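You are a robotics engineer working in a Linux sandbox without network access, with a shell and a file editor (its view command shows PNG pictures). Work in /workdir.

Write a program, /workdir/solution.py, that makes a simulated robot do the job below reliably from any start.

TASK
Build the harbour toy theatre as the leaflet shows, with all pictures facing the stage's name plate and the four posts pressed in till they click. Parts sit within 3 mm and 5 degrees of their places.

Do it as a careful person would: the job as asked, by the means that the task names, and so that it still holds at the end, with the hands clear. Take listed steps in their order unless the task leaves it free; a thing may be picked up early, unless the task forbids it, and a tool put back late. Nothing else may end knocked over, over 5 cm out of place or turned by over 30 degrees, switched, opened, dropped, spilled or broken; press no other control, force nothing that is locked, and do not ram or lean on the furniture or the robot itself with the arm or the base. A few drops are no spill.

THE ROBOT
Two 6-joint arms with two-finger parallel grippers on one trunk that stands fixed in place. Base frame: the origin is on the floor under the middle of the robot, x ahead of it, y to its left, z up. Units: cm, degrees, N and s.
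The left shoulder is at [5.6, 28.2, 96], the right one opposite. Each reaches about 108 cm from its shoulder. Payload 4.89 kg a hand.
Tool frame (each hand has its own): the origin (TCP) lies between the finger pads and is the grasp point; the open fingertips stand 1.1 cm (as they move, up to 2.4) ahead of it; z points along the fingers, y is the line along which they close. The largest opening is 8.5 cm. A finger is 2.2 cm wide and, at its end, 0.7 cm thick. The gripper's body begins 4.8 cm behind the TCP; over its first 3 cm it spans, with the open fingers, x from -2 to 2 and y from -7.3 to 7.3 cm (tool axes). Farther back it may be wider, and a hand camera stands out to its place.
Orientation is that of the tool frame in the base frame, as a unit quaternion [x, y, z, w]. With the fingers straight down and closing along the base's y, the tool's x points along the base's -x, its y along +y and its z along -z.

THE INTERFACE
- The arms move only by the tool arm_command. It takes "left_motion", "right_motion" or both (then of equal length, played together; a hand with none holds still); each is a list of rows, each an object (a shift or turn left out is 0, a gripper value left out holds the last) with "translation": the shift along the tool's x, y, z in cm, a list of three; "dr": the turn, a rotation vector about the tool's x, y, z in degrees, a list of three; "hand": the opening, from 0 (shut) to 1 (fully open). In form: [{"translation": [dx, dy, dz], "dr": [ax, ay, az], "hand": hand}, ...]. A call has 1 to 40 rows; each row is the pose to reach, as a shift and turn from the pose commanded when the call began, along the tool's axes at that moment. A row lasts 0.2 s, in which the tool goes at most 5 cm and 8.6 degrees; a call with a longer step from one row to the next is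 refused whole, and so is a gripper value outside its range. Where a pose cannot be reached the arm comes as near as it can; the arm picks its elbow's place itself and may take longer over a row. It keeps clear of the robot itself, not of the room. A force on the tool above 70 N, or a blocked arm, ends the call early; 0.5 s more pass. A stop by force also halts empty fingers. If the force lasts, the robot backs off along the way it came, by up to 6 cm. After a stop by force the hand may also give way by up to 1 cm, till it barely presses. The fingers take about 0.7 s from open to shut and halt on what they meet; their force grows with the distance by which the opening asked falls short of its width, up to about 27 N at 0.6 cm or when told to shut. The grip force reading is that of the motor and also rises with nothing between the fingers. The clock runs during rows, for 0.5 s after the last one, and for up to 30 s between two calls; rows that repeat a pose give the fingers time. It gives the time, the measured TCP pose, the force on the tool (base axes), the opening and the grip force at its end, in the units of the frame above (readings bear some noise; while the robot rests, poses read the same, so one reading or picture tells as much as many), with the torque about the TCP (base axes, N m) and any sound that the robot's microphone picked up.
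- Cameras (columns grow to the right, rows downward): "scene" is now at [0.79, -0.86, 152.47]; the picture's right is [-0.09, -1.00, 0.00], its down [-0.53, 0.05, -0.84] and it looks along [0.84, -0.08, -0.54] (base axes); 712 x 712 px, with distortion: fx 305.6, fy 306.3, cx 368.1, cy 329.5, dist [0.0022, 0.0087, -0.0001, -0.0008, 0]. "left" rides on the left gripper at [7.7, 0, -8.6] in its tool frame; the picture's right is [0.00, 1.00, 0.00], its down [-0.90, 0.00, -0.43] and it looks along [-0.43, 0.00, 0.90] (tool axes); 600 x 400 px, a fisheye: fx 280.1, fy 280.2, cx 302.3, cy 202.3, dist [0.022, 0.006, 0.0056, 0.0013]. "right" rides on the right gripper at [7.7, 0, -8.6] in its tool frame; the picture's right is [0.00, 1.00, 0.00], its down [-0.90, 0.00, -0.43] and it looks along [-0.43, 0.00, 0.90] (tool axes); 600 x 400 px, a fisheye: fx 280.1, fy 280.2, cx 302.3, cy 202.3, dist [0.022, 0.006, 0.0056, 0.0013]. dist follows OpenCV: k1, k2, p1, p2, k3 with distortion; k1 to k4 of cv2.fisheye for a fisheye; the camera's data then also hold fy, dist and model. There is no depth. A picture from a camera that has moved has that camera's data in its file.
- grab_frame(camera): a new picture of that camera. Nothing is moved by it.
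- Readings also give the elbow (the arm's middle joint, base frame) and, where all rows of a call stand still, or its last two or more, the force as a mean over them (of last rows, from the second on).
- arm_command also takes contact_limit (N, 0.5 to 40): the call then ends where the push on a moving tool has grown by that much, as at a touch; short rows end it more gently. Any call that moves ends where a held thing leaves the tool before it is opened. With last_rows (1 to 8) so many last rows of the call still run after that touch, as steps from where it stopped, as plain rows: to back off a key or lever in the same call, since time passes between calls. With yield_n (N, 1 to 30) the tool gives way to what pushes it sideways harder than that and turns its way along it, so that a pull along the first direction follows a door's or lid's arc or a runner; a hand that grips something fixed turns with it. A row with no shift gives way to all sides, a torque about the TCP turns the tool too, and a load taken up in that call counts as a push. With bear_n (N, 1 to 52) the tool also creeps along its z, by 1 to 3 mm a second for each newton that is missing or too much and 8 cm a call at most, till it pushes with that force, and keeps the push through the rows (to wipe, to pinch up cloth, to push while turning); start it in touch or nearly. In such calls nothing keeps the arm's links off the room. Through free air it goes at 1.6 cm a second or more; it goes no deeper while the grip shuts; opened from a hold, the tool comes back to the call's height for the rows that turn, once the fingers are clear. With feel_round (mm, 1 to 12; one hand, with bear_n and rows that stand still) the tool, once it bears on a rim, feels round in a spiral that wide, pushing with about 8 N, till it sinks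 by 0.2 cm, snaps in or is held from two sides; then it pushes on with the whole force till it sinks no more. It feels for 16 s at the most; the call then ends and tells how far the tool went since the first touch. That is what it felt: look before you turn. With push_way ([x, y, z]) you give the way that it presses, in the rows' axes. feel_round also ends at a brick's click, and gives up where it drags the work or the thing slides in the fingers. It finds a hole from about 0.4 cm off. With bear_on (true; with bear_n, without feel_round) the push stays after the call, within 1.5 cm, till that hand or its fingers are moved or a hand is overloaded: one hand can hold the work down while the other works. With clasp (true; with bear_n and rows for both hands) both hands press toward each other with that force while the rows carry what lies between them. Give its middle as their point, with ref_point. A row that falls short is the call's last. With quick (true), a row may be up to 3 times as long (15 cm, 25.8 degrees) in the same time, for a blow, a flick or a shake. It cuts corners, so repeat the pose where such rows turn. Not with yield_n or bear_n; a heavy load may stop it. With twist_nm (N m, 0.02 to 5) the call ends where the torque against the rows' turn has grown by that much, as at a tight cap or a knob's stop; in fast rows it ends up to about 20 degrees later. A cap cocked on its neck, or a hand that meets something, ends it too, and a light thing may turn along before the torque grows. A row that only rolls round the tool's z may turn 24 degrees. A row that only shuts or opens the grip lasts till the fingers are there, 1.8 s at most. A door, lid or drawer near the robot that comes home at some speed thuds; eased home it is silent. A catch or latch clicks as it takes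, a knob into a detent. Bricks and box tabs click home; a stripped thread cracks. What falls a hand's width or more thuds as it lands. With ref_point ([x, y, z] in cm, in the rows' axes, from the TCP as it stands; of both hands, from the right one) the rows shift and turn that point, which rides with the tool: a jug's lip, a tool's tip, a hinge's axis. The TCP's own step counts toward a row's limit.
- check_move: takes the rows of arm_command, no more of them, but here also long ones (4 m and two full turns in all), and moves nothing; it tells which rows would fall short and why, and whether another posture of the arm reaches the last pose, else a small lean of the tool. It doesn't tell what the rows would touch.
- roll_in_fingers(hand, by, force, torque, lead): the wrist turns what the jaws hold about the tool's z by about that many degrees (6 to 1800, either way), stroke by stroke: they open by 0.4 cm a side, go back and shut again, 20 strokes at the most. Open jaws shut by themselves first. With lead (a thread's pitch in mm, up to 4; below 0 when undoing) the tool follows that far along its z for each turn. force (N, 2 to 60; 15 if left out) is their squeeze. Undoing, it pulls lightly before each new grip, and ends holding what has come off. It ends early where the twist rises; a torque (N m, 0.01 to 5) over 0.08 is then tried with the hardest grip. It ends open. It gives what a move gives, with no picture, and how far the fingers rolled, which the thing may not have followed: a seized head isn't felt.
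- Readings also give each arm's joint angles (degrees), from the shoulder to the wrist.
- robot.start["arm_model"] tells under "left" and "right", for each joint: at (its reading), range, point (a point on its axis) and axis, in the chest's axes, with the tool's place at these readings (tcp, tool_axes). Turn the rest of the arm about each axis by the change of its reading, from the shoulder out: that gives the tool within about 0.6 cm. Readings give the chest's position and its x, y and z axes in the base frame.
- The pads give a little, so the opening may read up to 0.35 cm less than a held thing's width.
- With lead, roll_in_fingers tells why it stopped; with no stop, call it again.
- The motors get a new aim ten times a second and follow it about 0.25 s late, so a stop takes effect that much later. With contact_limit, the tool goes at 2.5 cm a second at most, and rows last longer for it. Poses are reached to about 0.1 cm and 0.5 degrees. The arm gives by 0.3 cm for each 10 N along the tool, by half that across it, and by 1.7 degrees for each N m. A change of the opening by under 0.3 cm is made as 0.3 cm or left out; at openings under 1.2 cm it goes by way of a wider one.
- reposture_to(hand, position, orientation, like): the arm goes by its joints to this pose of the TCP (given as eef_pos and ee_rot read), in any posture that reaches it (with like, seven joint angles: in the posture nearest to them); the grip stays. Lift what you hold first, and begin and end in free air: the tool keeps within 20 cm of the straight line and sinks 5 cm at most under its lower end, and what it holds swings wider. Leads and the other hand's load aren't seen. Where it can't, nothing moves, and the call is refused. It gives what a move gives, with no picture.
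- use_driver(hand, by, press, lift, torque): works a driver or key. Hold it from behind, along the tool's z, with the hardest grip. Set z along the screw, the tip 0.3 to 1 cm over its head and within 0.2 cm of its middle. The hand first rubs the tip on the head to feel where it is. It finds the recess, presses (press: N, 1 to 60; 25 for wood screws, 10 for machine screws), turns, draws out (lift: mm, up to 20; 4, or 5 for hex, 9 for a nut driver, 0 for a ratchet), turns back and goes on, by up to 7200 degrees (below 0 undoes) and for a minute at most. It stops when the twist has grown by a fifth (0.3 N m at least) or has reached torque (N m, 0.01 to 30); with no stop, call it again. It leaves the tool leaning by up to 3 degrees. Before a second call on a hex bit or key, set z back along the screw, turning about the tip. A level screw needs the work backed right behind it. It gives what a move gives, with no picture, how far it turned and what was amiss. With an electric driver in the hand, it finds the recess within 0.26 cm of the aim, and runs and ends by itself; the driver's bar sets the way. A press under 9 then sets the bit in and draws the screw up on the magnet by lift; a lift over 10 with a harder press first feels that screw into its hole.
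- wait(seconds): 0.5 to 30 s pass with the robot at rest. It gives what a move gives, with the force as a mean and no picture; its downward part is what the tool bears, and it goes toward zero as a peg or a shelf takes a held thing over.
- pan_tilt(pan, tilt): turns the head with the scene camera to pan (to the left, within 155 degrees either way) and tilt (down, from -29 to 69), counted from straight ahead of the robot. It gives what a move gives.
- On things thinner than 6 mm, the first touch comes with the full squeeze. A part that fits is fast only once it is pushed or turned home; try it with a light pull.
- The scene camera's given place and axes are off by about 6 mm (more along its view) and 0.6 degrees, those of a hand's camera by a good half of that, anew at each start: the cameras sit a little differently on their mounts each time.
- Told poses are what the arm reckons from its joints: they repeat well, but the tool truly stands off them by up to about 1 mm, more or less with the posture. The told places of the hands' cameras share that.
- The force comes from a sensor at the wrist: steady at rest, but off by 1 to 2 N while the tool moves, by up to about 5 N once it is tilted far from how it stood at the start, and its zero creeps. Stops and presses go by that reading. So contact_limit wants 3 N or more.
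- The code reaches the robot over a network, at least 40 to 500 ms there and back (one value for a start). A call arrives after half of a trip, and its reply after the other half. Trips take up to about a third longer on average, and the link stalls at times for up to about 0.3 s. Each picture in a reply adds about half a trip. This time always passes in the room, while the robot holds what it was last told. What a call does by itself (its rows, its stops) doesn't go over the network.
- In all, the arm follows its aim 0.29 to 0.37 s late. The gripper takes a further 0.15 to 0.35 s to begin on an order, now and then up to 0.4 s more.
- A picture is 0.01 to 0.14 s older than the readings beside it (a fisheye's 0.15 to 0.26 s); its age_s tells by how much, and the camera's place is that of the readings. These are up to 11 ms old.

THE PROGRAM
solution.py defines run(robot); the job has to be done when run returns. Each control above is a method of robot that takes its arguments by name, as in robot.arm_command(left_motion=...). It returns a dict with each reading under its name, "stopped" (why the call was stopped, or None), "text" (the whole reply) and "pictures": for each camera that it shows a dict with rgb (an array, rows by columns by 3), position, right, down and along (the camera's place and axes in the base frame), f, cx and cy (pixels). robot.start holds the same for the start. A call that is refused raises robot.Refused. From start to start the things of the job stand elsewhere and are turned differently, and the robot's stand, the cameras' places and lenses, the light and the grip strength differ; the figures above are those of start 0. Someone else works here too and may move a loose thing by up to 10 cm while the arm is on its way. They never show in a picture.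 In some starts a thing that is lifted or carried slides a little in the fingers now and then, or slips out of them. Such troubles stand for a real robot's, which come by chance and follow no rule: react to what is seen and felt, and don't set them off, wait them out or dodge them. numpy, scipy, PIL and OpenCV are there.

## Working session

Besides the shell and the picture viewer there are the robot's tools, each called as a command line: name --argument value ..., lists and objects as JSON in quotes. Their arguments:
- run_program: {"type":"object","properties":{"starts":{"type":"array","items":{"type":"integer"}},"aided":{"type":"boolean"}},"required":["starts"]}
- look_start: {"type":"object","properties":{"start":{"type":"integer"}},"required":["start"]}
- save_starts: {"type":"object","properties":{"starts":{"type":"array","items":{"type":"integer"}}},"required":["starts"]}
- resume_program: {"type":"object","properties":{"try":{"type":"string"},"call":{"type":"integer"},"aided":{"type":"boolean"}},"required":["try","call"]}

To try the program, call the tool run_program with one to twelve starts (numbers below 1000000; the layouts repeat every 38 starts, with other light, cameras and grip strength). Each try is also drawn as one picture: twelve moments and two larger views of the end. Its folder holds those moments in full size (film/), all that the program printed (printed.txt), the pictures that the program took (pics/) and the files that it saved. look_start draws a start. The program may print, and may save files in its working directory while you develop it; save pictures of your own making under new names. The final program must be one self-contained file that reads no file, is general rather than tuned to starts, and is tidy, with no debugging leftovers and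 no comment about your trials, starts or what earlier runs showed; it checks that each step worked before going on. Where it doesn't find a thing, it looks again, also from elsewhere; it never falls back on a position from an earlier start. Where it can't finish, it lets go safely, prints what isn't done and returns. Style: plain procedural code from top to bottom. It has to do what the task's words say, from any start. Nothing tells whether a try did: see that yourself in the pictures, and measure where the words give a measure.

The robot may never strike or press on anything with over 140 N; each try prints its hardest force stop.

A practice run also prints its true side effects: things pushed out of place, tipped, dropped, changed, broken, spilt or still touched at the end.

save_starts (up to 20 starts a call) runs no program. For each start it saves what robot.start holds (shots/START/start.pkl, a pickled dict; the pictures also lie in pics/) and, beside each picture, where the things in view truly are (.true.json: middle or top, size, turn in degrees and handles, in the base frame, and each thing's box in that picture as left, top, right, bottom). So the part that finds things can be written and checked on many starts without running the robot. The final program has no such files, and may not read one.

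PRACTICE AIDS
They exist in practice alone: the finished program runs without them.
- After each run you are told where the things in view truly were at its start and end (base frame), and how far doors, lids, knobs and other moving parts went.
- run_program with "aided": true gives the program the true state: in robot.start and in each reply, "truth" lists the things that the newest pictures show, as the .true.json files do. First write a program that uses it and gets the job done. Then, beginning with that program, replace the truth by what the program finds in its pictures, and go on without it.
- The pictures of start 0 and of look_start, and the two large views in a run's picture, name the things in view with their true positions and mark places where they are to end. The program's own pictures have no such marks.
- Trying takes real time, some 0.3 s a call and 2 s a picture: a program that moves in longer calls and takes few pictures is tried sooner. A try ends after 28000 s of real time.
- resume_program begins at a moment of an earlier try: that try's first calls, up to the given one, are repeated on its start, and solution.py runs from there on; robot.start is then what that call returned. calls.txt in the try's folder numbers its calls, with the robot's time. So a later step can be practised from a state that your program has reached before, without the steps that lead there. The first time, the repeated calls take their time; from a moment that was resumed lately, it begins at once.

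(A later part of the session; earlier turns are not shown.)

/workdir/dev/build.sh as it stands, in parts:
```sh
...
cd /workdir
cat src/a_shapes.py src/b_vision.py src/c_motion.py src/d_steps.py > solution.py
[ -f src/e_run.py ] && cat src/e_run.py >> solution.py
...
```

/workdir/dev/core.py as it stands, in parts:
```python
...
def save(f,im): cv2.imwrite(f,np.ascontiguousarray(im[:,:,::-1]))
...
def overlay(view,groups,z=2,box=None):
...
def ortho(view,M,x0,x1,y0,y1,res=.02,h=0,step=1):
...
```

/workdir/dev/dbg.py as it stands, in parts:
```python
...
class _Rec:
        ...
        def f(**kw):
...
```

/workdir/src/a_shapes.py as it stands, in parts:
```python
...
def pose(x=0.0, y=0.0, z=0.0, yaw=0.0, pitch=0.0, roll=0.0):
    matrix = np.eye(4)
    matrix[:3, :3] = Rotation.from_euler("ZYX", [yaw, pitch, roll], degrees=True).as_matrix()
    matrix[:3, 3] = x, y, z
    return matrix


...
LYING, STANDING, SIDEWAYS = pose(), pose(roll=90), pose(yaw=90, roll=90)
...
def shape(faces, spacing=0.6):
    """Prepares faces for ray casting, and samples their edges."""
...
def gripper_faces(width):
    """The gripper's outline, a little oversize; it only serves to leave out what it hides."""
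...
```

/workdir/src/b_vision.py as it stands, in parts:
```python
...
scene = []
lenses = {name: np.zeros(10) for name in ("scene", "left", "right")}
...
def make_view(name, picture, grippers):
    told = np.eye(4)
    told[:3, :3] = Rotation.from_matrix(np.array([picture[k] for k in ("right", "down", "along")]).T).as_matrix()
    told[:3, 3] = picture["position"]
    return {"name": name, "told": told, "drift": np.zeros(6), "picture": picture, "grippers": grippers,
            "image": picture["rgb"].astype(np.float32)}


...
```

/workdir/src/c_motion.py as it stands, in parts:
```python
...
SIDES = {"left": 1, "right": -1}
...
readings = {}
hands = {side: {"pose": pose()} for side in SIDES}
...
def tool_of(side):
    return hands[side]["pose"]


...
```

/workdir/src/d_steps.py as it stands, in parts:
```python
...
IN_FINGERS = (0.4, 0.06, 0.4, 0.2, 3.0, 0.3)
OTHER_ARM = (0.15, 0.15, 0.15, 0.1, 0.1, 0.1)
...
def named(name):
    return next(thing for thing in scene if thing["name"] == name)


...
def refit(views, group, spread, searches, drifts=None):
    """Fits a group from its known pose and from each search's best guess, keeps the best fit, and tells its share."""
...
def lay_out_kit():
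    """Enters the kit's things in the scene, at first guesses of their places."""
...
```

```bash
cd /workdir && cat src/d_steps.py
```

```text
# ---------------------------------------------------------------- finding things

ON_TABLE = (1.0, 1.0, 0.15, 0.15, 0.15, 3.0)
IN_FINGERS = (0.4, 0.06, 0.4, 0.2, 3.0, 0.3)
OTHER_ARM = (0.15, 0.15, 0.15, 0.1, 0.1, 0.1)
LENS_SPREAD = np.array([0.35, 0.35, 0.35, 0.35, 0.35, 0.35, 0.6, 1.5, 1.5, 1.0])

FLATS = {
    "low wave": (flat_faces(wavy(3.85, 0.55, 1.45, 5.6), (22, 100, 90)), (-4.2, 3.0)),
    "sailing boat": (boat_faces(), (-2.6, 8.4)),
    "high wave": (flat_faces(wavy(5.55, 0.6, 0.75, 7.0, 0.085), (25, 50, 125)), (0.7, 4.2)),
    "harbour houses": (houses_faces(), (2.0, 7.2)),
    "lighthouse hill": (lighthouse_faces(), (-5.7, 11.3)),
    "night sky": (flat_faces([(-8.5, 15.6), (8.5, 15.6)], (42, 33, 80), [(disc(4.25, 13.2, 1.3), (185, 165, 70))]), (0, 13.0)),
}
PACKING = ["high wave", "low wave", "harbour houses", "sailing boat", "lighthouse hill", "night sky"]


def named(name):
    return next(thing for thing in scene if thing["name"] == name)


def with_load(thing):
    return [thing] + load_of(thing)


def upright(where, z):
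    return pose(*where[:2, 3], z, bearing(where[:, 0]))


def refit(views, group, spread, searches, drifts=None):
    """Fits a group from its known pose and from each search's best guess, keeps the best fit, and tells its share."""
    start, fits = group[0]["pose"], []
    for span_and_step in [None] + list(searches):
        put(group[0], start)
        for view in views:
            view["drift"] = np.zeros(6)
        if span_and_step:
            search(views, group, *span_and_step)
        share = align(views, [group], [spread], drifts)[0]
        fits.append((share - 0.03 * bool(span_and_step), group[0]["pose"]))
    share, best = max(fits, key=lambda fit: fit[0])
    put(group[0], best)
    return share


def lay_out_kit():
    """Enters the kit's things in the scene, at first guesses of their places."""
    add_thing("stage", stage_faces(), pose(82, -2, TABLE_Z + STAGE_HEIGHT), z=TABLE_Z + STAGE_HEIGHT)
    holder = add_thing("holder", holder_faces(), pose(86, 25, TABLE_Z, -90), z=TABLE_Z)
    for place, name in enumerate(PACKING):
        add_thing(name, FLATS[name][0], holder["pose"] @ pose(0, 3.5 * (place - 2.5), 0.6), holder)
    tray = add_thing("tray", tray_faces(), pose(86, -33, TABLE_Z, -90), z=TABLE_Z)
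    contents = [(f"post {n + 1}", post_faces(), 6 * n - 9, -10) for n in range(4)]
    contents += [(f"rail {n + 1}", bar_faces(15, HOLE_Y, NAVY), 4 * n - 2, 5 * n - 4.6) for n in range(2)]
    contents += [("plain beam", bar_faces(25, HOLE_X, WOOD), 0, 5.4), ("sunburst beam", sunburst_faces(), 0, 10.4)]
    for name, faces, x, y in contents:
        add_thing(name, faces, tray["pose"] @ pose(x, y, 0.4), tray)


def survey(things):
    """Finds big things on the table with the head's camera."""
    for side in SIDES:
        park(side)
    note(robot.pan_tilt(pan=0, tilt=42))
    view = look("scene")
    for thing in things:
        turn = 90 if thing["name"] == "stage" else 45
        if search([view], with_load(thing), (25, 25, 0, 0, 0, turn), 2.0) < 0.4:
            raise Trouble(f"the {thing['name']} isn't to be seen")


def sight(views, base, drifts=None):
    """Finds the stage, holder or tray anew, in case it was moved; tells whether it showed well."""
    known = base["pose"]
    put(base, upright(known, base["z"]))
    group = [base] if base["name"] == "stage" else with_load(base)
    if refit(views, group, ON_TABLE, [((12, 12, 0, 0, 0, 25), 1.2)], drifts) > 0.4:
        return True
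    put(base, known)
    return False


def overlook(side, base):
    """Looks down on the stage, holder or tray, from other places too if need be."""
    for yaw, distance in ((0, 32), (40, 40), (-40, 40)):
        tool = aimed(base["pose"][:3, 3], yaw + bearing(from_shoulder(side, base["pose"][:3, 3])), distance, 8)
        travel(side, at_height(tool, max(tool[2, 3], CLEAR_Z)), 8.5)
        view = look(side)
        if sight([view], base):
            return view
    raise Trouble(f"the {base['name']} isn't where it was seen")


# ---------------------------------------------------------------- bringing things within reach

def footprint(thing):
    """Points round a thing's outline on the table."""
    points = carried(thing["pose"], thing["points"])
    return points[points[:, 2] < points[:, 2].min() + 0.3][::3, :2]


def gap_to(points, thing, shift=(0, 0)):
    """The least distance of points from a thing's outline on the table; below 0 where they lie inside it."""
    local = (points - shift - thing["pose"][:2, 3]) @ thing["pose"][:2, :2]
    beyond = np.abs(local) - thing["points"].max(0)[:2]
    return (np.linalg.norm(beyond.clip(0), axis=-1) + beyond.max(-1).clip(None, 0)).min()


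def slide(side, base, spot, height, goal):
    """Presses the open fingers on a spot of the stage or holder and slides it till its middle is at the goal."""
    for _ in range(4):
        point = carried(base["pose"], spot)
        point[2] = TABLE_Z + height + fingertips(8.5)
        yaw = bearing(from_shoulder(side, point) if base["name"] == "stage" else base["pose"][:, 1])
        tool = within_reach(side, raised(fingers_down(point, yaw), 4), 1.5)
        travel(side, tool, 8.5)
        before = base["pose"]
        if sight([look(side)], base) and np.abs(between(before, base["pose"])[:2]).max() < 1.5:
            break
        overlook(side, base)
    glide(side, raised(tool, -6), contact_limit=8)
    touch = tool_of(side)
    shift = np.r_[goal - base["pose"][:2, 3], 0]
    pressed = raised(touch, -0.7)
    count = int(np.linalg.norm(shift) / 1.5) + 2
    command(side, [pressed] + [pose(*shift * (n + 1) / count) @ pressed for n in range(count)])
    put(base, pose(*(tool_of(side) - touch)[:2, 3]) @ base["pose"])
    glide(side, raised(tool_of(side), 5))
    overlook(side, base)


def work_spot(stage):
    """A place near the robot to which the stage can slide straight, clear of the holder and the tray."""
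    holder, tray, outline = named("holder"), named("tray"), footprint(stage)
    spots = []
    for goal in itertools.product(np.arange(57.0, 68), np.arange(-14.0, 11)):
        shift = goal - stage["pose"][:2, 3]
        on_way = min(gap_to(outline + shift * np.linspace(0.15, 1, 10)[:, None, None], thing) for thing in (holder, tray))
        at_end = min(gap_to(outline + shift, holder, holder_pull()), gap_to(outline + shift, tray))
        spots.append((np.hypot(goal[0] - 64, goal[1] + 3) + 6 * max(1 - on_way, 0) + 4 * max(3 - at_end, 0), goal))
    return np.array(min(spots)[1])


def holder_pull():
    """How far the holder has to come toward the left shoulder for the hand to reach its last flat."""
    holder = named("holder")
    point = carried(holder["pose"], (0, 8.75, 18.5))
    lack = 0.8 - spare_reach("left", fingers_down(point, 0))
    return max(lack, 0) * 1.05 * level(bearing(from_shoulder("left", point)) + 180)[:2]


def fetch_stage():
    stage = named("stage")
    for _ in range(3):
        goal = work_spot(stage)
        away = stage["pose"][:2, 3] - goal
        if np.linalg.norm(away) < 2.5:
            return
        toward = -unit(np.r_[away, 0]) @ stage["pose"][:3, :3]
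        slide("left", stage, 2.0 * toward, STAGE_HEIGHT, goal)
    raise Trouble("the stage doesn't slide within reach")


def calibrate(side):
    """Fits the hand camera's mount and lens to views of the stage from several ways, and returns the views."""
    stage, views = named("stage"), []
    overlook(side, stage)
    for yaw, lean, roll, ahead in ((-85, 0, 0, 10), (-85, -20, 0, 25), (-60, 25, 0, 5), (0, 0, 30, 15), (0, 25, 0, 15),
                                   (0, 0, -30, 15), (60, 25, 0, 5), (85, -20, 0, 25), (85, 0, 0, 10)):
        tools = (aimed(stage["pose"][:3, 3], yaw - 20 * SIDES[side], away, lean, roll, ahead) for away in range(24, 60))
        move(side, next(tool for tool in tools if tool[2, 3] > CLEAR_Z - 1))
        views.append(look(side))
    share = align(views, [[stage]], [ON_TABLE], None, LENS_SPREAD, (10, 8, 6, 4, 2.5, 2))[0]
    if share < 0.8:
        raise Trouble(f"the {side} camera doesn't calibrate")
    return views


def plate_evidence(view, stage, sign):
    """Above 0 if that long side of the stage shows the pale name plate, below 0 if plain wood; more for a better view."""
    def yellowness(xs):
        points = [(x, 7.5 * sign, z) for x in xs for z in (-0.55, -0.7, -0.85)]
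        pixels = project(view, carried(stage["pose"], points))
        shown = in_picture(view, pixels) & np.isfinite(cast(view, pixels)[1][:, 0])
        return np.median(tones(sample(view["image"], pixels[None])[0])[:, 2]) if shown.all() else np.nan

    if carried(np.linalg.inv(stage["pose"]), camera_of(view)[0][:3, 3])[1] * sign < 10:
        return 0.0
    height = np.linalg.norm(np.diff(project(view, carried(stage["pose"], [(0, 7.5 * sign, 0), (0, 7.5 * sign, -1.3)])), axis=0))
    paler = yellowness([-8, -7.5, -7, -6.5, 6.5, 7, 7.5, 8]) - yellowness(np.arange(-5, 5.1, 0.5))
    return np.nan_to_num(paler - 0.15) * max(height - 2, 0)


def face_name_plate(views):
    """Turns the stage's model so that its name plate is where the pictures show it."""
    stage = named("stage")
    evidence = sum(sign * plate_evidence(view, stage, sign) for view in views for sign in (-1, 1))
    if evidence > 0:
        put(stage, stage["pose"] @ pose(yaw=180))


# ---------------------------------------------------------------- taking and placing parts

def highest(things):
    return max(carried(thing["pose"], thing["points"])[:, 2].max() for thing in things)


def watch(side, point, facing):
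    """Holds a hand's camera beside a point, as squarely to the facing as its side of the table allows."""
    def squareness(angle):
        cosine = np.cos(np.radians(angle - facing))
        return abs(cosine) + 0.1 * cosine - 0.002 * abs(abs(angle) - 115)

    angle = max(SIDES[side] * np.arange(70, 146, 5), key=squareness)
    tool = fingers_down((0, 0, 0), angle - 180, 52)
    tool[:3, 3] = np.r_[point[:2], CLEAR_Z + 3] + 30 * level(angle) - tool[:3, :3] @ CAMERA_IN_TOOL
    travel(side, tool, 8.5)


def spot_part(view, part):
    """Finds the holder or tray in a view, and a part in it."""
    if not sight([view], part["on"]):
        return False
    if part["kind"] == "bar":
        return refit([view], [part], (1, 1, 0.05, 0.1, 0.1, 3), [((8, 4, 0, 0, 0, 25), 0.7)]) > 0.4
    align([view], [[part]], [(0.1, 0.05, 0.03, 0.7, 0.7 if part["kind"] == "post" else 0.1, 0.2)], reaches=(4, 2.5, 2))
    return True


def take(side, part, opening):
    """Grips a part where it stands, after a look from above and a last one from close by."""
    grip = part["grip"]
    near = np.abs(part["points"][:, 0] - grip[0, 3]) < 1.5
    over = part["points"][near, 2].max() - grip[2, 3] + fingertips(0) + 1.2
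    for close in (False, True):
        for _ in range(4):
            before = part["pose"]
            if close:
                move(side, raised(before @ grip, over), contact_limit=10)
            else:
                travel(side, at_height(before @ grip, CLEAR_Z + 1), opening)
            if not spot_part(look(side), part):
                overlook(side, part["on"])
            elif np.abs(between(before, part["pose"])[:2]).max() < 1.0:
                break
        else:
            raise Trouble(f"the {part['name']} isn't to be seen")
    tool = within_reach(side, part["pose"] @ grip, 0.3)
    move(side, raised(tool, over - 0.3))
    glide(side, tool, contact_limit=8)
    if tool_of(side)[2, 3] > tool[2, 3] + 0.5:
        raise Trouble(f"the fingers met something above the {part['name']}")
    set_opening(side, 0)
    part["from"], part["on"] = part["on"], hands[side]
    put(part, tool_of(side) @ np.linalg.inv(grip))
    check_hold(side, part)


def check_hold(side, part):
    if abs(readings[side + "_width"] - part["width"]) > 0.25:
        raise Trouble(f"the {part['name']} isn't in the fingers")


def measure(side, part):
    """Fits the stage and the held part to pictures from both hands."""
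    check_hold(side, part)
    stage, views = named("stage"), [look(side), look(OTHER[side])]
    drifts = [np.zeros(6), OTHER_ARM]
    if not sight(views, stage, drifts):
        raise Trouble("the stage isn't where it was seen")
    squared = tool_of(side) @ np.linalg.inv(part["grip"])
    put(part, squared @ offsets(between(squared, part["pose"]) * (1, 0, 1, 0, 1, 0)))
    refit(views, [part], IN_FINGERS, [((1.5, 0, 1.5, 0, 15, 0), 0.4)], drifts)
    if align(views, [[stage], [part]], [ON_TABLE, IN_FINGERS], drifts, reaches=(3, 2))[1] < 0.3:
        raise Trouble(f"the {part['name']} isn't to be seen in the fingers")


def tool_for(side, part, height):
    """The tool's pose that holds the part that high over its seat."""
    return named("stage")["pose"] @ raised(part["seat"], height) @ np.linalg.solve(part["pose"], tool_of(side))


def off_seat(part):
    return between(named("stage")["pose"] @ part["seat"], part["pose"])


def carry(side, part):
    """Lifts the held part clear and brings it over its seat."""
    stage, source = named("stage"), part["from"]
    ahead = [other for other in load_of(source) if between(part["pose"], other["pose"])[1] < -1]
    move(side, raised(tool_of(side), 2.0), pace=0.4)
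    check_hold(side, part)
    if part["kind"] == "flat":
        move(side, raised(tool_of(side), max(highest(ahead + [source]) + 1.5 - part["pose"][2, 3], 0)))
        move(side, pose(*-12 * source["pose"][:3, 1]) @ tool_of(side))
    floor = max(highest(with_load(stage) + ahead) + 1.5, part["pose"][2, 3])
    move(side, raised(tool_of(side), floor - part["pose"][2, 3]))
    check_hold(side, part)
    move(side, tool_for(side, part, floor - (stage["pose"] @ part["seat"])[2, 3]))


def upward_force(side):
    return readings[side + "_mean force"][2]


def start_in(side, part):
    """Feeds the held part into the mouth of its seat, feeling about if it catches; tells whether it went in."""
    move(side, tool_for(side, part, part["depth"] + 0.3))
    above, idle = tool_of(side), upward_force(side)
    command(side, [raised(above, -drop) for drop in (0.2, 0.4, 0.55, 0.7, 0.8, 0.8, 0.8, 0.8)])
    if upward_force(side) - idle > 4:
        pressed, axes = tool_of(side), named("stage")["pose"][:3, :2]
        path = [0.3 * min(n / 8, 1) * axes @ level(45 * n)[:2] for n in range(1, 17)] + [np.zeros(3)] * 3
        command(side, [pose(*shift) @ pressed for shift in path])
    return upward_force(side) - idle < 6


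def push_home(side, part):
    glide(side, raised(tool_of(side), -off_seat(part)[2] - 0.25), pace=0.2)


def press_post(side, part):
    push_home(side, part)
    for _ in range(1):
        command(side, [tool_of(side)] * 12, bear_n=50)
    glide(side, tool_of(side))


def in_seat(part):
    miss = off_seat(part)
    ends = np.abs(part["points"][:, 0]).max()
    return np.abs(miss[:2]).max() < 0.25 and miss[2] + ends * np.radians(abs(miss[4])) < 0.3


def place(side, part):
    """Sets the held part into its seat and lets go once the pictures show it there."""
    measure(side, part)
    for _ in range(4):
        move(side, tool_for(side, part, part["depth"] + 0.8), contact_limit=10)
        measure(side, part)
        if start_in(side, part):
            (press_post if part["kind"] == "post" else push_home)(side, part)
            measure(side, part)
            if in_seat(part):
                break
        glide(side, raised(tool_of(side), part["depth"] + 1.5 - off_seat(part)[2]), pace=0.4)
        measure(side, part)
    else:
        raise Trouble(f"the {part['name']} doesn't go into its place")
    set_opening(side, part["width"] + 1.0)
    part["on"] = named("stage")
    put(part, part["on"]["pose"] @ part["seat"])
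    move(side, raised(tool_of(side), 5), pace=0.5)


def install(side, part, opening):
    """Takes a part and sets it into its seat while the other hand's camera watches."""
    stage = named("stage")
    take(side, part, opening)
    goal = stage["pose"] @ part["seat"]
    watch(OTHER[side], (goal @ part["grip"])[:3, 3], bearing(-goal[:, 1]))
    carry(side, part)
    place(side, part)


def easiest(side, ways):
    """Of several (seat, grip) pairs the one that turns the wrist least at the stage."""
    return min(ways, key=lambda way: abs(wrist_turn(side, named("stage")["pose"] @ way[0] @ way[1])))


def set_flat(slot, name):
    flat, (x, height) = named(name), FLATS[name][1]
    seat = pose(0, (slot - 2.5) * SLOT_PITCH, -SLOT_DEPTH)
    seat, grip = easiest("left", [(seat, fingers_down((x, 0, height + fingertips(0)), yaw)) for yaw in (0, 180)])
    flat.update(kind="flat", seat=seat, grip=grip, width=0.4, depth=SLOT_DEPTH)
    install("left", flat, 1.5)


def set_post(name, x, y):
    post, grip = named(name), fingers_down((0, 0, 15.2), 0)
    seat = pose(x, y, -PEG_LENGTH, 180 if x > 0 else 0)
    if abs(wrist_turn("right", named("stage")["pose"] @ seat @ grip)) > 155:
        seat = seat @ pose(yaw=180)
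    post.update(kind="post", seat=seat, grip=grip, width=1.6, depth=PEG_LENGTH)
    install("right", post, 3.5)


def set_bar(name, seat):
    bar, depth = named(name), POST_LENGTH - PEG_LENGTH - seat[2, 3]
    if name == "sunburst beam":
        ways = [(seat, fingers_down((0, -0.65, 2.0 + fingertips(0)), yaw)) for yaw in (0, 180)]
        width = 0.4
    else:
        ways = [(seat @ pose(yaw=yaw), fingers_down((0, 0, 0.1 + fingertips(2)), 0)) for yaw in (0, 180)]
        width = 2.0
    seat, grip = easiest("right", ways)
    bar.update(kind="bar", seat=seat, grip=grip, width=width, depth=depth)
    install("right", bar, width + 1.4)


def start_up(the_robot):
    global robot
    robot = the_robot
    note(robot.start)
    lay_out_kit()
    survey([named(name) for name in ("holder", "tray", "stage")])
    overlook("right", named("tray"))
    park("right")
    overlook("left", named("holder"))
    overlook("left", named("stage"))
    fetch_stage()
    views = calibrate("left")
    park("left")
    views += calibrate("right")
    face_name_plate(views)
    park("right")


def pull_holder():
    holder = named("holder")
    holder["home"] = holder["pose"][:2, 3]
    for _ in range(3):
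        pull = holder_pull()
        if np.linalg.norm(pull) < 0.3:
            return
        slide("left", holder, (0, -4, 0), 1.9, holder["pose"][:2, 3] + pull + 0.7 * unit(pull))


def return_holder():
    holder = named("holder")
    for _ in range(3):
        if np.linalg.norm(holder["home"] - holder["pose"][:2, 3]) < 1.5:
            return
        slide("left", holder, (0, 0, 0), 1.9, holder["home"])


def steps():
    stage, tray = named("stage"), named("tray")
    out = [(set_flat, slot, name) for slot, name in enumerate(FLATS)]
    out.insert(4, (pull_holder,))
    out += [(return_holder,), (park, "left")]
    holes = sorted(itertools.product((-HOLE_X, HOLE_X), (-HOLE_Y, HOLE_Y)),
                   key=lambda hole: -np.linalg.norm(carried(stage["pose"], (*hole, 0)) - tray["pose"][:3, 3]))
    out += [(set_post, f"post {n + 1}", *hole) for n, hole in enumerate(holes)]
    out += [(set_bar, f"rail {n + 1}", pose(x, 0, POST_BODY, 90)) for n, x in enumerate((-HOLE_X, HOLE_X))]
    out += [(set_bar, "sunburst beam", pose(0, -HOLE_Y, POST_BODY + BAR_HEIGHT)),
            (set_bar, "plain beam", pose(0, HOLE_Y, POST_BODY + BAR_HEIGHT))]
    return out + [(park, "left"), (park, "right")]
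```

```bash
cd /workdir && ls runs | tail -20 && ls runs/013_start0 runs/013_start0/ck runs/013_start0/v && cut -c1-260 runs/013_start0/log.txt | tail -120
```

```text
003_start9
004_start0
005_start0
006_start1
007_start16
008_start16
009_start0
009_start2
010_start0
011_start0
012_start0
013_start0
013_start2
runs/013_start0:
calls.txt
ck
film
film.png
log.txt
pics
printed.txt
solution.py
v

runs/013_start0/ck:
063_0_set_flat.pkl
088_1_set_flat.pkl

runs/013_start0/v:
004.pkl
006.pkl
009.pkl
011.pkl
014.pkl
020.pkl
022.pkl
024.pkl
026.pkl
028.pkl
030.pkl
032.pkl
034.pkl
036.pkl
038.pkl
040.pkl
043.pkl
045.pkl
047.pkl
049.pkl
051.pkl
053.pkl
055.pkl
057.pkl
059.pkl
061.pkl
065.pkl
067.pkl
077.pkl
078.pkl
080.pkl
081.pkl
085.pkl
086.pkl
091.pkl
093.pkl
103.pkl
104.pkl
106.pkl
107.pkl
111.pkl
112.pkl
114.pkl
115.pkl
117.pkl
118.pkl
123.pkl
124.pkl
126.pkl
127.pkl
129.pkl
130.pkl
134.pkl
135.pkl
137.pkl
138.pkl
140.pkl
141.pkl
145.pkl
146.pkl
148.pkl
149.pkl
[107] search ('stage', 0.81, array([ 64.44,  -2.74,  76.  , 171.46,   0.  ,   0.  ]))
[107] align ([106, 107], [('stage', array([ 64.42,  -2.75,  75.96, 171.46,   0.14,  -0.08]))], array([0.85]))
[107] align ([106, 107], [('sailing boat', array([ 64.81,   0.36,  76.9 , 171.96,  -0.73,   0.  ]))], array([0.57]))
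[107] search ('sailing boat', 0.69, array([ 64.88,   0.4 ,  76.73, 171.62,  -0.32,   0.02]))
[107] align ([106, 107], [('sailing boat', array([ 64.82,   0.36,  76.9 , 171.96,  -0.73,   0.  ]))], array([0.57]))
[107] align ([106, 107], [('stage', array([ 64.42,  -2.75,  75.96, 171.46,   0.19,  -0.13])), ('sailing boat', array([ 64.83,   0.35,  76.81, 172.16,  -0.82,   0.01]))], array([0.84, 0.58]))
[107] measure ('MEAS', 'sailing boat', 'off', array([ 0.06,  0.02,  2.14,  0.15, -1.01,  0.7 ]), 'inhand', array([-0.06,  0.05, -0.03,  0.  , -0.59,  0.53]))
[109] start_in (True, 'off', array([-0.03,  0.04,  0.88,  0.09, -0.21, -0.1 ]), 'F', [0.88, -0.31, 3.06])
[110] push_home (None, 'off', array([-0.07,  0.05,  0.49, -0.05,  0.13, -0.1 ]), 'F', [-3.95, 1.48, 17.49])
[112] align ([111, 112], [('stage', array([ 64.4 ,  -2.75,  75.96, 171.44,   0.16,  -0.06]))], array([0.86]))
[112] search ('stage', 0.8, array([ 64.57,  -2.77,  76.  , 171.46,   0.  ,   0.  ]))
[112] align ([111, 112], [('stage', array([ 64.4 ,  -2.75,  75.96, 171.44,   0.16,  -0.06]))], array([0.86]))
[112] align ([111, 112], [('sailing boat', array([ 64.4 ,   0.42,  75.44, 170.95,  -4.54,  -0.2 ]))], array([0.5]))
[112] search ('sailing boat', 0.39, array([ 64.32,   0.46,  75.31, 170.84,  -3.66,  -0.19]))
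[112] align ([111, 112], [('sailing boat', array([ 64.2 ,   0.45,  75.56, 171.05,  -4.82,  -0.2 ]))], array([0.51]))
[112] align ([111, 112], [('stage', array([ 64.39,  -2.75,  75.96, 171.45,   0.23,  -0.1 ])), ('sailing boat', array([ 64.2 ,   0.45,  75.41, 171.05,  -4.75,  -0.18]))], array([0.88, 0.5 ]))
[112] measure ('MEAS', 'sailing boat', 'off', array([ 0.67,  0.02,  0.75, -0.1 , -4.98, -0.41]), 'inhand', array([ 0.7 ,  0.03,  0.23,  0.01, -5.66,  0.21]))
[115] align ([114, 115], [('stage', array([ 64.42,  -2.72,  75.95, 171.45,   0.15,  -0.07]))], array([0.85]))
[115] search ('stage', 0.82, array([ 64.39,  -2.75,  76.  , 171.45,   0.  ,   0.  ]))
[115] align ([114, 115], [('stage', array([ 64.42,  -2.72,  75.95, 171.45,   0.15,  -0.07]))], array([0.85]))
[115] align ([114, 115], [('sailing boat', array([ 64.09,   0.53,  76.83, 170.71,  -4.65,  -0.21]))], array([0.61]))
[115] search ('sailing boat', 0.69, array([ 64.09,   0.53,  76.65, 170.73,  -4.98,  -0.17]))
[115] align ([114, 115], [('sailing boat', array([ 64.09,   0.53,  76.82, 170.72,  -4.64,  -0.21]))], array([0.61]))
[115] align ([114, 115], [('stage', array([ 64.42,  -2.73,  75.96, 171.45,   0.2 ,  -0.12])), ('sailing boat', array([ 64.1 ,   0.54,  76.7 , 170.75,  -4.72,  -0.23]))], array([0.85, 0.61]))
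[115] measure ('MEAS', 'sailing boat', 'off', array([ 0.8 , -0.03,  2.04, -0.14, -4.92, -0.72]), 'inhand', array([ 0.7 , -0.01,  0.24, -0.05, -5.39,  0.02]))
[116] arm_command l {'contact_limit': 10} [67.16, 0.01, 87.56] F [-0.32, 0.15, -0.24] w 0.41  
[118] align ([117, 118], [('stage', array([ 64.43,  -2.72,  75.98, 171.44,   0.16,  -0.1 ]))], array([0.85]))
[118] search ('stage', 0.79, array([ 64.42,  -2.73,  76.  , 171.45,   0.  ,   0.  ]))
[118] align ([117, 118], [('stage', array([ 64.43,  -2.72,  75.98, 171.44,   0.16,  -0.1 ]))], array([0.85]))
[118] align ([117, 118], [('sailing boat', array([ 64.93,   0.35,  76.81, 171.71,  -0.13,  -0.02]))], array([0.54]))
[118] search ('sailing boat', 0.61, array([ 64.99,   0.36,  76.72, 171.28,   0.1 ,  -0.1 ]))
[118] align ([117, 118], [('sailing boat', array([ 64.93,   0.35,  76.83, 171.71,  -0.14,  -0.03]))], array([0.54]))
[118] align ([117, 118], [('stage', array([ 64.43,  -2.72,  75.98, 171.44,   0.22,  -0.16])), ('sailing boat', array([ 64.93,   0.36,  76.75, 172.  ,  -0.28,   0.05]))], array([0.84, 0.55]))
[118] measure ('MEAS', 'sailing boat', 'off', array([-0.04,  0.03,  2.06,  0.22, -0.5 ,  0.56]), 'inhand', array([ 0.75,  0.01,  0.33,  0.12, -6.13,  0.73]))
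[121] start_in (True, 'off', array([ 0.12, -0.03,  0.87, -0.06, -0.17,  0.11]), 'F', [-0.54, 1.13, 0.05])
[122] push_home (None, 'off', array([0.09, 0.02, 0.17, 0.03, 0.18, 0.1 ]), 'F', [-4.73, 1.95, 9.73])
[124] align ([123, 124], [('stage', array([ 63.98,  -2.53,  75.96, 171.19,   0.15,  -0.1 ]))], array([0.85]))
[124] search ('stage', 0.73, array([ 64.  ,  -2.5 ,  76.  , 170.83,   0.  ,   0.  ]))
[124] align ([123, 124], [('stage', array([ 63.98,  -2.53,  75.96, 171.19,   0.15,  -0.1 ]))], array([0.85]))
[124] align ([123, 124], [('sailing boat', array([ 64.68,   0.42,  74.95, 171.21,  -1.12,  -0.18]))], array([0.52]))
[124] search ('sailing boat', 0.53, array([ 64.51,   0.45,  74.86, 170.83,  -1.04,  -0.29]))
[124] align ([123, 124], [('sailing boat', array([ 64.63,   0.43,  74.97, 171.22,  -1.2 ,  -0.19]))], array([0.53]))
[124] align ([123, 124], [('stage', array([ 63.98,  -2.53,  75.96, 171.2 ,   0.21,  -0.16])), ('sailing boat', array([ 64.53,   0.48,  74.89, 171.25,  -1.26,  -0.17]))], array([0.85, 0.55]))
[124] measure ('MEAS', 'sailing boat', 'off', array([-0.08,  0.09,  0.22, -0.02, -1.46,  0.05]), 'inhand', array([ 1.03, -0.03,  0.39,  0.1 , -7.79,  0.43]))
[127] align ([126, 127], [('stage', array([ 63.99,  -2.55,  75.96, 171.15,   0.17,  -0.09]))], array([0.84]))
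[127] search ('stage', 0.79, array([ 64.12,  -2.55,  76.  , 171.2 ,   0.  ,   0.  ]))
[127] align ([126, 127], [('stage', array([ 63.99,  -2.55,  75.96, 171.15,   0.17,  -0.09]))], array([0.84]))
[127] align ([126, 127], [('sailing boat', array([ 64.71,   0.46,  77.14, 170.88,  -1.03,  -0.15]))], array([0.63]))
[127] search ('sailing boat', 0.68, array([ 64.68,   0.44,  76.98, 170.7 ,  -0.76,  -0.17]))
[127] align ([126, 127], [('sailing boat', array([ 64.72,   0.46,  77.13, 170.92,  -1.03,  -0.15]))], array([0.62]))
[127] align ([126, 127], [('stage', array([ 63.99,  -2.55,  75.96, 171.15,   0.22,  -0.14])), ('sailing boat', array([ 64.63,   0.48,  77.01, 170.96,  -1.1 ,  -0.19]))], array([0.84, 0.63]))
[127] measure ('MEAS', 'sailing boat', 'off', array([-0.17,  0.05,  2.35, -0.05, -1.32, -0.19]), 'inhand', array([ 0.99, -0.03,  0.36, -0.03, -7.41,  0.25]))
[128] arm_command l {'contact_limit': 10} [66.6, 0.13, 87.63] F [0.11, -0.04, 0.0] w 0.41  
[130] align ([129, 130], [('stage', array([ 64.  ,  -2.55,  75.96, 171.18,   0.17,  -0.11]))], array([0.84]))
[130] search ('stage', 0.79, array([ 64.14,  -2.58,  76.  , 171.15,   0.  ,   0.  ]))
[130] align ([129, 130], [('stage', array([ 64.  ,  -2.55,  75.96, 171.18,   0.17,  -0.11]))], array([0.84]))
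[130] align ([129, 130], [('sailing boat', array([ 64.51,   0.55,  76.9 , 170.88,  -0.14,  -0.39]))], array([0.56]))
[130] search ('sailing boat', 0.65, array([ 64.37,   0.56,  76.77, 170.72,  -0.08,  -0.37]))
[130] align ([129, 130], [('sailing boat', array([ 64.51,   0.55,  76.9 , 170.87,  -0.12,  -0.39]))], array([0.57]))
[130] align ([129, 130], [('stage', array([ 63.99,  -2.55,  75.97, 171.18,   0.22,  -0.17])), ('sailing boat', array([ 64.41,   0.57,  76.8 , 171.  ,  -0.21,  -0.42]))], array([0.85, 0.55]))
[130] measure ('MEAS', 'sailing boat', 'off', array([ 0.06, -0.  ,  2.12, -0.25, -0.43, -0.18]), 'inhand', array([ 1.  , -0.01,  0.39, -0.07, -7.54,  0.28]))
[132] start_in (True, 'off', array([-0.04,  0.01,  0.84,  0.1 ,  0.06,  0.37]), 'F', [-0.54, 0.17, 0.48])
[133] push_home (None, 'off', array([-0.16, -0.01,  0.1 ,  0.08,  0.28,  0.37]), 'F', [1.8, 0.19, 6.69])
[135] align ([134, 135], [('stage', array([ 64.01,  -2.55,  75.97, 171.19,   0.17,  -0.09]))], array([0.88]))
[135] search ('stage', 0.77, array([ 63.99,  -2.55,  76.  , 171.18,   0.  ,   0.  ]))
[135] align ([134, 135], [('stage', array([ 64.01,  -2.55,  75.97, 171.19,   0.17,  -0.09]))], array([0.88]))
[135] align ([134, 135], [('sailing boat', array([ 64.54,   0.48,  74.92, 171.54,  -0.79,  -0.06]))], array([0.52]))
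[135] search ('sailing boat', 0.42, array([ 64.39,   0.57,  74.78, 171.27,  -0.94,  -0.04]))
[135] align ([134, 135], [('sailing boat', array([ 64.51,   0.49,  74.94, 171.56,  -0.86,  -0.06]))], array([0.52]))
[135] align ([134, 135], [('stage', array([ 64.01,  -2.56,  75.97, 171.19,   0.22,  -0.15])), ('sailing boat', array([ 64.45,   0.49,  74.87, 171.67,  -0.95,  -0.02]))], array([0.87, 0.54]))
[135] measure ('MEAS', 'sailing boat', 'off', array([ 0.03,  0.07,  0.19,  0.13, -1.17,  0.48]), 'inhand', array([ 1.16,  0.07,  0.5 , -0.01, -8.99,  0.41]))
[138] align ([137, 138], [('stage', array([ 64.  ,  -2.55,  75.96, 171.17,   0.16,  -0.11]))], array([0.83]))
[138] search ('stage', 0.79, array([ 64.16,  -2.58,  76.  , 171.19,   0.  ,   0.  ]))
[138] align ([137, 138], [('stage', array([ 64.  ,  -2.55,  75.96, 171.17,   0.16,  -0.11]))], array([0.83]))
[138] align ([137, 138], [('sailing boat', array([ 64.52,   0.52,  77.12, 171.39,   0.07,  -0.03]))], array([0.6]))
[138] search ('sailing boat', 0.66, array([ 64.32,   0.56,  76.96, 171.27,  -0.81,  -0.02]))
[138] align ([137, 138], [('sailing boat', array([ 64.52,   0.52,  77.11, 171.39,   0.07,  -0.03]))], array([0.61]))
[138] align ([137, 138], [('stage', array([ 64.  ,  -2.55,  75.96, 171.16,   0.21,  -0.17])), ('sailing boat', array([ 64.46,   0.54,  76.98, 171.47,   0.01,  -0.04]))], array([0.84, 0.6 ]))
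[138] measure ('MEAS', 'sailing boat', 'off', array([ 0.01,  0.02,  2.31,  0.13, -0.2 ,  0.3 ]), 'inhand', array([ 1.03, -0.  ,  0.4 , -0.03, -7.81,  0.2 ]))
[139] arm_command l {'contact_limit': 10} [66.57, 0.2, 87.64] F [-0.7, 0.02, -0.07] w 0.41  
[141] align ([140, 141], [('stage', array([ 64.01,  -2.54,  75.97, 171.19,   0.19,  -0.12]))], array([0.84]))
[141] search ('stage', 0.79, array([ 64.  ,  -2.55,  76.  , 171.16,   0.  ,   0.  ]))
[141] align ([140, 141], [('stage', array([ 64.01,  -2.54,  75.97, 171.19,   0.19,  -0.12]))], array([0.84]))
[141] align ([140, 141], [('sailing boat', array([ 64.47,   0.52,  76.91, 171.35,   0.26,   0.15]))], array([0.56]))
[141] search ('sailing boat', 0.61, array([ 64.56,   0.52,  76.73, 170.8 ,   0.48,   0.02]))
[141] align ([140, 141], [('sailing boat', array([ 64.61,   0.5 ,  76.9 , 171.35,   0.3 ,   0.15]))], array([0.57]))
[141] align ([140, 141], [('stage', array([ 64.01,  -2.55,  75.97, 171.19,   0.24,  -0.19])), ('sailing boat', array([ 64.53,   0.51,  76.81, 171.65,   0.13,   0.23]))], array([0.83, 0.58]))
[141] measure ('MEAS', 'sailing boat', 'off', array([-0.05,  0.04,  2.13,  0.42, -0.11,  0.46]), 'inhand', array([ 1.  ,  0.01,  0.43,  0.15, -8.15,  0.87]))
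[143] start_in (True, 'off', array([ 0.04, -0.01,  0.92, -0.06, -0.26,  0.15]), 'F', [1.33, -0.14, 3.16])
[144] push_home (None, 'off', array([-0.01,  0.06,  0.49, -0.08,  0.08,  0.15]), 'F', [-3.26, 1.03, 17.17])
[146] align ([145, 146], [('stage', array([ 63.97,  -2.55,  75.96, 171.19,   0.14,  -0.11]))], array([0.86]))
[146] search ('stage', 0.77, array([ 64.16,  -2.57,  76.  , 171.19,   0.  ,   0.  ]))
[146] align ([145, 146], [('stage', array([ 63.97,  -2.55,  75.96, 171.19,   0.14,  -0.11]))], array([0.86]))
[146] align ([145, 146], [('sailing boat', array([ 63.89,   0.61,  75.45, 170.55,  -4.4 ,  -0.47]))], array([0.53]))
[146] search ('sailing boat', 0.35, array([ 63.81,   0.64,  75.31, 170.52,  -3.64,  -0.48]))
[146] align ([145, 146], [('sailing boat', array([ 63.72,   0.58,  75.51, 170.96,  -4.97,  -0.46]))], array([0.52]))
[146] align ([145, 146], [('stage', array([ 63.96,  -2.55,  75.96, 171.2 ,   0.2 ,  -0.16])), ('sailing boat', array([ 63.64,   0.6 ,  75.45, 170.94,  -4.97,  -0.44]))], array([0.86, 0.51]))
[146] measure ('MEAS', 'sailing boat', 'off', array([ 0.81,  0.09,  0.78, -0.29, -5.17, -0.29]), 'inhand', array([  1.81,   0.07,   0.84,   0.02, -13.45,   0.42]))
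[149] align ([148, 149], [('stage', array([ 64.  ,  -2.55,  75.96, 171.15,   0.17,  -0.13]))], array([0.85]))
[149] search ('stage', 0.78, array([ 63.96,  -2.55,  76.  , 171.2 ,   0.  ,   0.  ]))
[149] align ([148, 149], [('stage', array([ 64.  ,  -2.55,  75.96, 171.15,   0.17,  -0.13]))], array([0.85]))
[149] align ([148, 149], [('sailing boat', array([ 63.76,   0.73,  76.7 , 170.41,  -4.7 ,  -0.51]))], array([0.61]))
[149] search ('sailing boat', 0.56, array([ 63.64,   0.73,  76.52, 170.3 ,  -4.73,  -0.48]))
[149] align ([148, 149], [('sailing boat', array([ 63.76,   0.73,  76.68, 170.4 ,  -4.69,  -0.51]))], array([0.61]))
[149] align ([148, 149], [('stage', array([ 64.  ,  -2.55,  75.96, 171.16,   0.23,  -0.21])), ('sailing boat', array([ 63.69,   0.75,  76.59, 170.49,  -4.8 ,  -0.56]))], array([0.85, 0.61]))
[149] measure ('MEAS', 'sailing boat', 'off', array([ 0.81, -0.07,  1.92, -0.38, -5.03, -0.7 ]), 'inhand', array([  1.78,  -0.03,   0.79,  -0.08, -13.16,   0.18]))
[149] Traceback (most recent call last):
  File "solution.py", line 1126, in run
    checkpoint(f'{i}_{f.__name__}',i); f(*a)
                                       ~^^^^
  File "solution.py", line 996, in set_flat
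    install("left", flat, 1.5)
    ~~~~~~~^^^^^^^^^^^^^^^^^^^
  File "solution.py", line 983, in install
    place(side, part)
    ~~~~~^^^^^^^^^^^^
  File "solution.py", line 969, in place
    raise Trouble(f"the {part['name']} doesn't go into its place")
<run_path>.Trouble: the sailing boat doesn't go into its place
```

```bash
cd /workdir && cat dev/core.py && cat dev/t4.py dev/t3.py
```

```text
import sys,pickle,json,time,glob
exec(open('/workdir/src/a_shapes.py').read()); exec(open('/workdir/src/b_vision.py').read())
np.set_printoptions(suppress=True,precision=2,linewidth=200)
def save(f,im): cv2.imwrite(f,np.ascontiguousarray(im[:,:,::-1]))
def render(view,s=2):
    h,w=view['image'].shape[:2]; g=np.stack(np.meshgrid(np.arange(0,w,s),np.arange(0,h,s)),-1).astype(float)
    c=cast(view,g.reshape(-1,2))[1].reshape(g.shape[:2]+(3,))
    return cv2.resize(np.nan_to_num(c).astype(np.uint8),(w,h),interpolation=cv2.INTER_NEAREST)
def overlay(view,groups,z=2,box=None):
    im=cv2.resize(view['picture']['rgb'],None,fx=z,fy=z,interpolation=cv2.INTER_CUBIC)
    for g in groups:
        l,s,st,w=visible_edges(view,g)
        if not len(l): continue
        F=g[0]['pose']; px,n,_=edge_normals(view,carried(F,l),s@F[:3,:3].T); m,c=match_edges(view,px,n,st,2)
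        for p,mm,cc in zip(px,m,c):
            q=((p+.5)*z-.5)*16; cv2.circle(im,(int(q[0]),int(q[1])),16,(0,255,0) if abs(mm)<1 and cc>.5 else (255,255,0) if abs(mm)<1 and cc>0 else (255,0,255),-1,cv2.LINE_AA,4)
    return im if box is None else im[box[1]*z:box[3]*z,box[0]*z:box[2]*z]
FL={'low wave':flat_faces(wavy(3.85,.55,1.45,5.6),(22,100,90)),'sailing boat':boat_faces(),'high wave':flat_faces(wavy(5.55,.6,.75,7,.085),(25,50,125)),
'harbour houses':houses_faces(),'lighthouse hill':lighthouse_faces(),'night sky':flat_faces([(-8.5,15.6),(8.5,15.6)],(42,33,80),[(disc(4.25,13.2,1.3),(185,165,70))])}
ORDER=['high wave','low wave','harbour houses','sailing boat','lighthouse hill','night sky']
def world():
    scene.clear()
    st=add_thing('stage',stage_faces(),pose(82,-2,76))
    H=pose(86,25,74,-90); ho=add_thing('holder',holder_faces(),H)
    for i,n in enumerate(ORDER): add_thing(n,FL[n],H@pose(0,-8.75+3.5*i,.6),ho)
    T=pose(86,-33,74,-90); tr=add_thing('tray',tray_faces(),T)
    for x in (-9,-3,3,9): add_thing('post',post_faces(),T@pose(x,-10,.4),tr)
    for n,f,x,y in (('rail',bar_faces(15,HOLE_Y,NAVY),-2,-4.6),('rail',bar_faces(15,HOLE_Y,NAVY),2,.4),('beam',bar_faces(25,HOLE_X,WOOD),0,5.4),('sun',sunburst_faces(),0,10.4)): add_thing(n,f,T@pose(x,y,.4),tr)
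    return st,ho,tr
def grippers(r):
    out=[]
    for h in ('left','right'):
        M=np.eye(4); M[:3,:3]=Rotation.from_quat(r[h+'_ee_rot']).as_matrix(); M[:3,3]=r[h+'_eef_pos']
        out.append({**shape(gripper_faces(r[h+'_width']),5),'pose':M})
    return out
def ortho(view,M,x0,x1,y0,y1,res=.02,h=0,step=1):
    xs=np.arange(x0,x1,res); ys=np.arange(y1,y0,-res); G=np.stack([*np.meshgrid(xs,ys),np.full((len(ys),len(xs)),h)],-1)
    im=sample(view['image'],project(view,carried(M,G))).clip(0,255).astype(np.uint8); ov=im.copy()
    for x in np.arange(np.ceil(x0),x1,step): cv2.line(ov,(int((x-x0)/res),0),(int((x-x0)/res),len(ys)),(255,255,255),1)
    for y in np.arange(np.ceil(y0),y1,step): cv2.line(ov,(0,int((y1-y)/res)),(len(xs),int((y1-y)/res)),(255,255,255),1)
    im=cv2.addWeighted(im,.75,ov,.25,0)
    for x in np.arange(np.ceil(x0/2)*2,x1,2): cv2.putText(im,f'{x:.0f}',(int((x-x0)/res)-5,len(ys)-3),0,.4,(255,255,0),1)
    for y in np.arange(np.ceil(y0/2)*2,y1,2): cv2.putText(im,f'{y:.0f}',(0,int((y1-y)/res)+4),0,.4,(255,255,0),1)
    return im
exec(open('/workdir/dev/core.py').read())
A=pickle.load(open('runs/008_start16/log.pkl','rb')); lenses.update(pickle.load(open('dev/lens16.pkl','rb')))
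B=pickle.load(open('runs/007_start16/log.pkl','rb'))
def V(l): return make_view(l[1],l[2],grippers(l[4]))
ims=[]
a,b=V(A[8]),V(A[9]); P=a['grippers'][0]['pose']@np.linalg.inv(pose(.7,0,7,180,180)); ims.append(ortho(b,P@STANDING,-10,10,-1,8,h=.2))
a,b=V(B[46]),V(B[47]); T=a['grippers'][0]['pose']; G=V(B[45])['grippers'][0]['pose']; H=pose(85.87,24.56,74,-97.3)@pose(0,-8.75,.6); P=T@np.linalg.inv(G)@H; ims.append(ortho(b,P@STANDING,-10,10,-1,8,h=.2))
ims.append(ortho(V(A[6]),H@STANDING,-10,10,-1,8,h=.2)); ims.append(ortho(V(A[3]),H@STANDING,-10,10,-1,8,h=.2))
save('dev/a.png',np.vstack([np.hstack(ims[:2]),np.hstack(ims[2:])]))
exec(open('/workdir/dev/core.py').read())
A=pickle.load(open('runs/008_start16/log.pkl','rb')); lenses.update(pickle.load(open('dev/lens16.pkl','rb')))
def V(i): return make_view(A[i][1],A[i][2],grippers(A[i][4]))
def show(t): return t['pose'][:3,3],Rotation.from_matrix(t['pose'][:3,:3]).as_euler('ZYX',degrees=True)
st,ho,tr=world(); put(st,pose(79.6,-2.2,76,30))
v=V(0); t0=time.time()
print(search([v],[ho]+load_of(ho),(12,12,0,0,0,25),1.5),show(ho),time.time()-t0)
print(align([v],[[ho]+load_of(ho)],[(1,1,.2,.2,.2,3)]),show(ho),time.time()-t0)
for t in A[0][3]:
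    if 'flat' in t['name'] or 'holder' in t['name']: print(t['name'],t['centre'],t['yaw'])
ims=[overlay(v,[[ho]+load_of(ho)],3,(150,80,450,380))]
for f in load_of(ho):
    P=f['pose'].copy(); print(f['name'],align([v],[[f]],[(.3,.1,.1,2,.3,.5)],reaches=(4,2.5,2)),between(P,f['pose']))
ims.append(overlay(v,[[ho]+load_of(ho)],3,(150,80,450,380)))
save('dev/a.png',np.hstack(ims))
ims=[]
for i,n,gx,gh in ((2,'low wave',-4.2,3),(5,'sailing boat',-2.8,9),(8,'high wave',.7,4.6),(11,'harbour houses',2,8),(14,'lighthouse hill',-5.7,11.5),(17,'night sky',-3,13.6)):
    f=[t for t in scene if t['name']==n][0]; f['on']=None; a,b=V(i),V(i+1); T=a['grippers'][0]['pose']
    P=T@np.linalg.inv(pose(gx,0,gh+2.4,180,180)); put(f,P@offsets([.6,0,-.5,0,5,0])); t0=time.time()
    sc=search([a,b],[f],(1.5,0,1.5,0,15,0),.5); d0=between(P,f['pose'])
    q=align([a,b],[[f]],[(.5,.1,.5,.3,3,.3)],[np.zeros(6),(.1,.1,.1,.05,.05,.05)])
    print(n,round(sc,2),d0,q,between(P,f['pose']),b['drift'],round(time.time()-t0,1))
    ims.append(np.hstack([overlay(a,[[f]],2,(270,0,330,370)),overlay(b,[[f]],2,(170,0,450,370))])); scene.remove(f) if False else put(f,pose(0,0,0))
save('dev/b.png',np.vstack([np.hstack(ims[:3]),np.hstack(ims[3:])]))
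```

```bash
cd /workdir && cat > dev/off.py <<'EOF'
# offline access to the real sources plus recorded looks
import sys,pickle,json,time,glob,os
for _f in ('a_shapes','b_vision','c_motion','d_steps'): exec(open(f'/workdir/src/{_f}.py').read())
_c=open('/workdir/dev/core.py').read()
exec(_c[_c.index('np.set_printoptions'):_c.index("FL={")]); exec(_c[_c.index('def ortho'):])
def E(M): return np.r_[M[:3,3],Rotation.from_matrix(M[:3,:3]).as_euler('ZYX',degrees=True)]
def load(run,n,setscene=True):
    D=pickle.load(open(f'/workdir/runs/{run}/v/{n:03d}.pkl','rb'))
    lenses.update(D['lenses']); readings.update(D['readings'])
    for s in SIDES:
        t=pose(*readings[s+'_eef_pos']); t[:3,:3]=Rotation.from_quat(readings[s+'_ee_rot']).as_matrix(); hands[s]['pose']=t
    if setscene:
        scene.clear(); lay_out_kit()
        for t in D['scene']:
            m=[x for x in scene if x['name']==t['name']]
            if m: m[0].update({k:v for k,v in t.items() if k not in('on','from')})
        for t in D['scene']:
            m=[x for x in scene if x['name']==t['name']]
            if m: m[0]['on']=None if t['on'] is None else hands['left' if t.get('kind')=='flat' else 'right'] if t['on']=='hand' else named(t['on'])
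    g=[{**shape(gripper_faces(readings[s+'_width']),10),'pose':tool_of(s)} for s in SIDES]
    v=make_view(D['name'],D['picture'],g); v['n']=n
    return v
EOF
cat > dev/t5.py <<'EOF'
exec(open('/workdir/dev/off.py').read())
a=load('013_start0',106); b=load('013_start0',107); f=named('sailing boat')
print(refit([a,b],[f],IN_FINGERS,[],[np.zeros(6),OTHER_ARM]),E(f['pose']))
im=np.hstack([overlay(a,[[f],[named('stage')]],3,(200,0,400,400)),overlay(b,[[f],[named('stage')]],4,(150,50,450,350))])
save('dev/a.png',im)
save('dev/b.png',ortho(b,f['pose']@STANDING,-10,10,-2,13,res=.02,h=.2))
EOF
python3 dev/t5.py
```

```text
0.5746484983516429 [ 64.81   0.37  76.9  172.    -0.74  -0.04]
```

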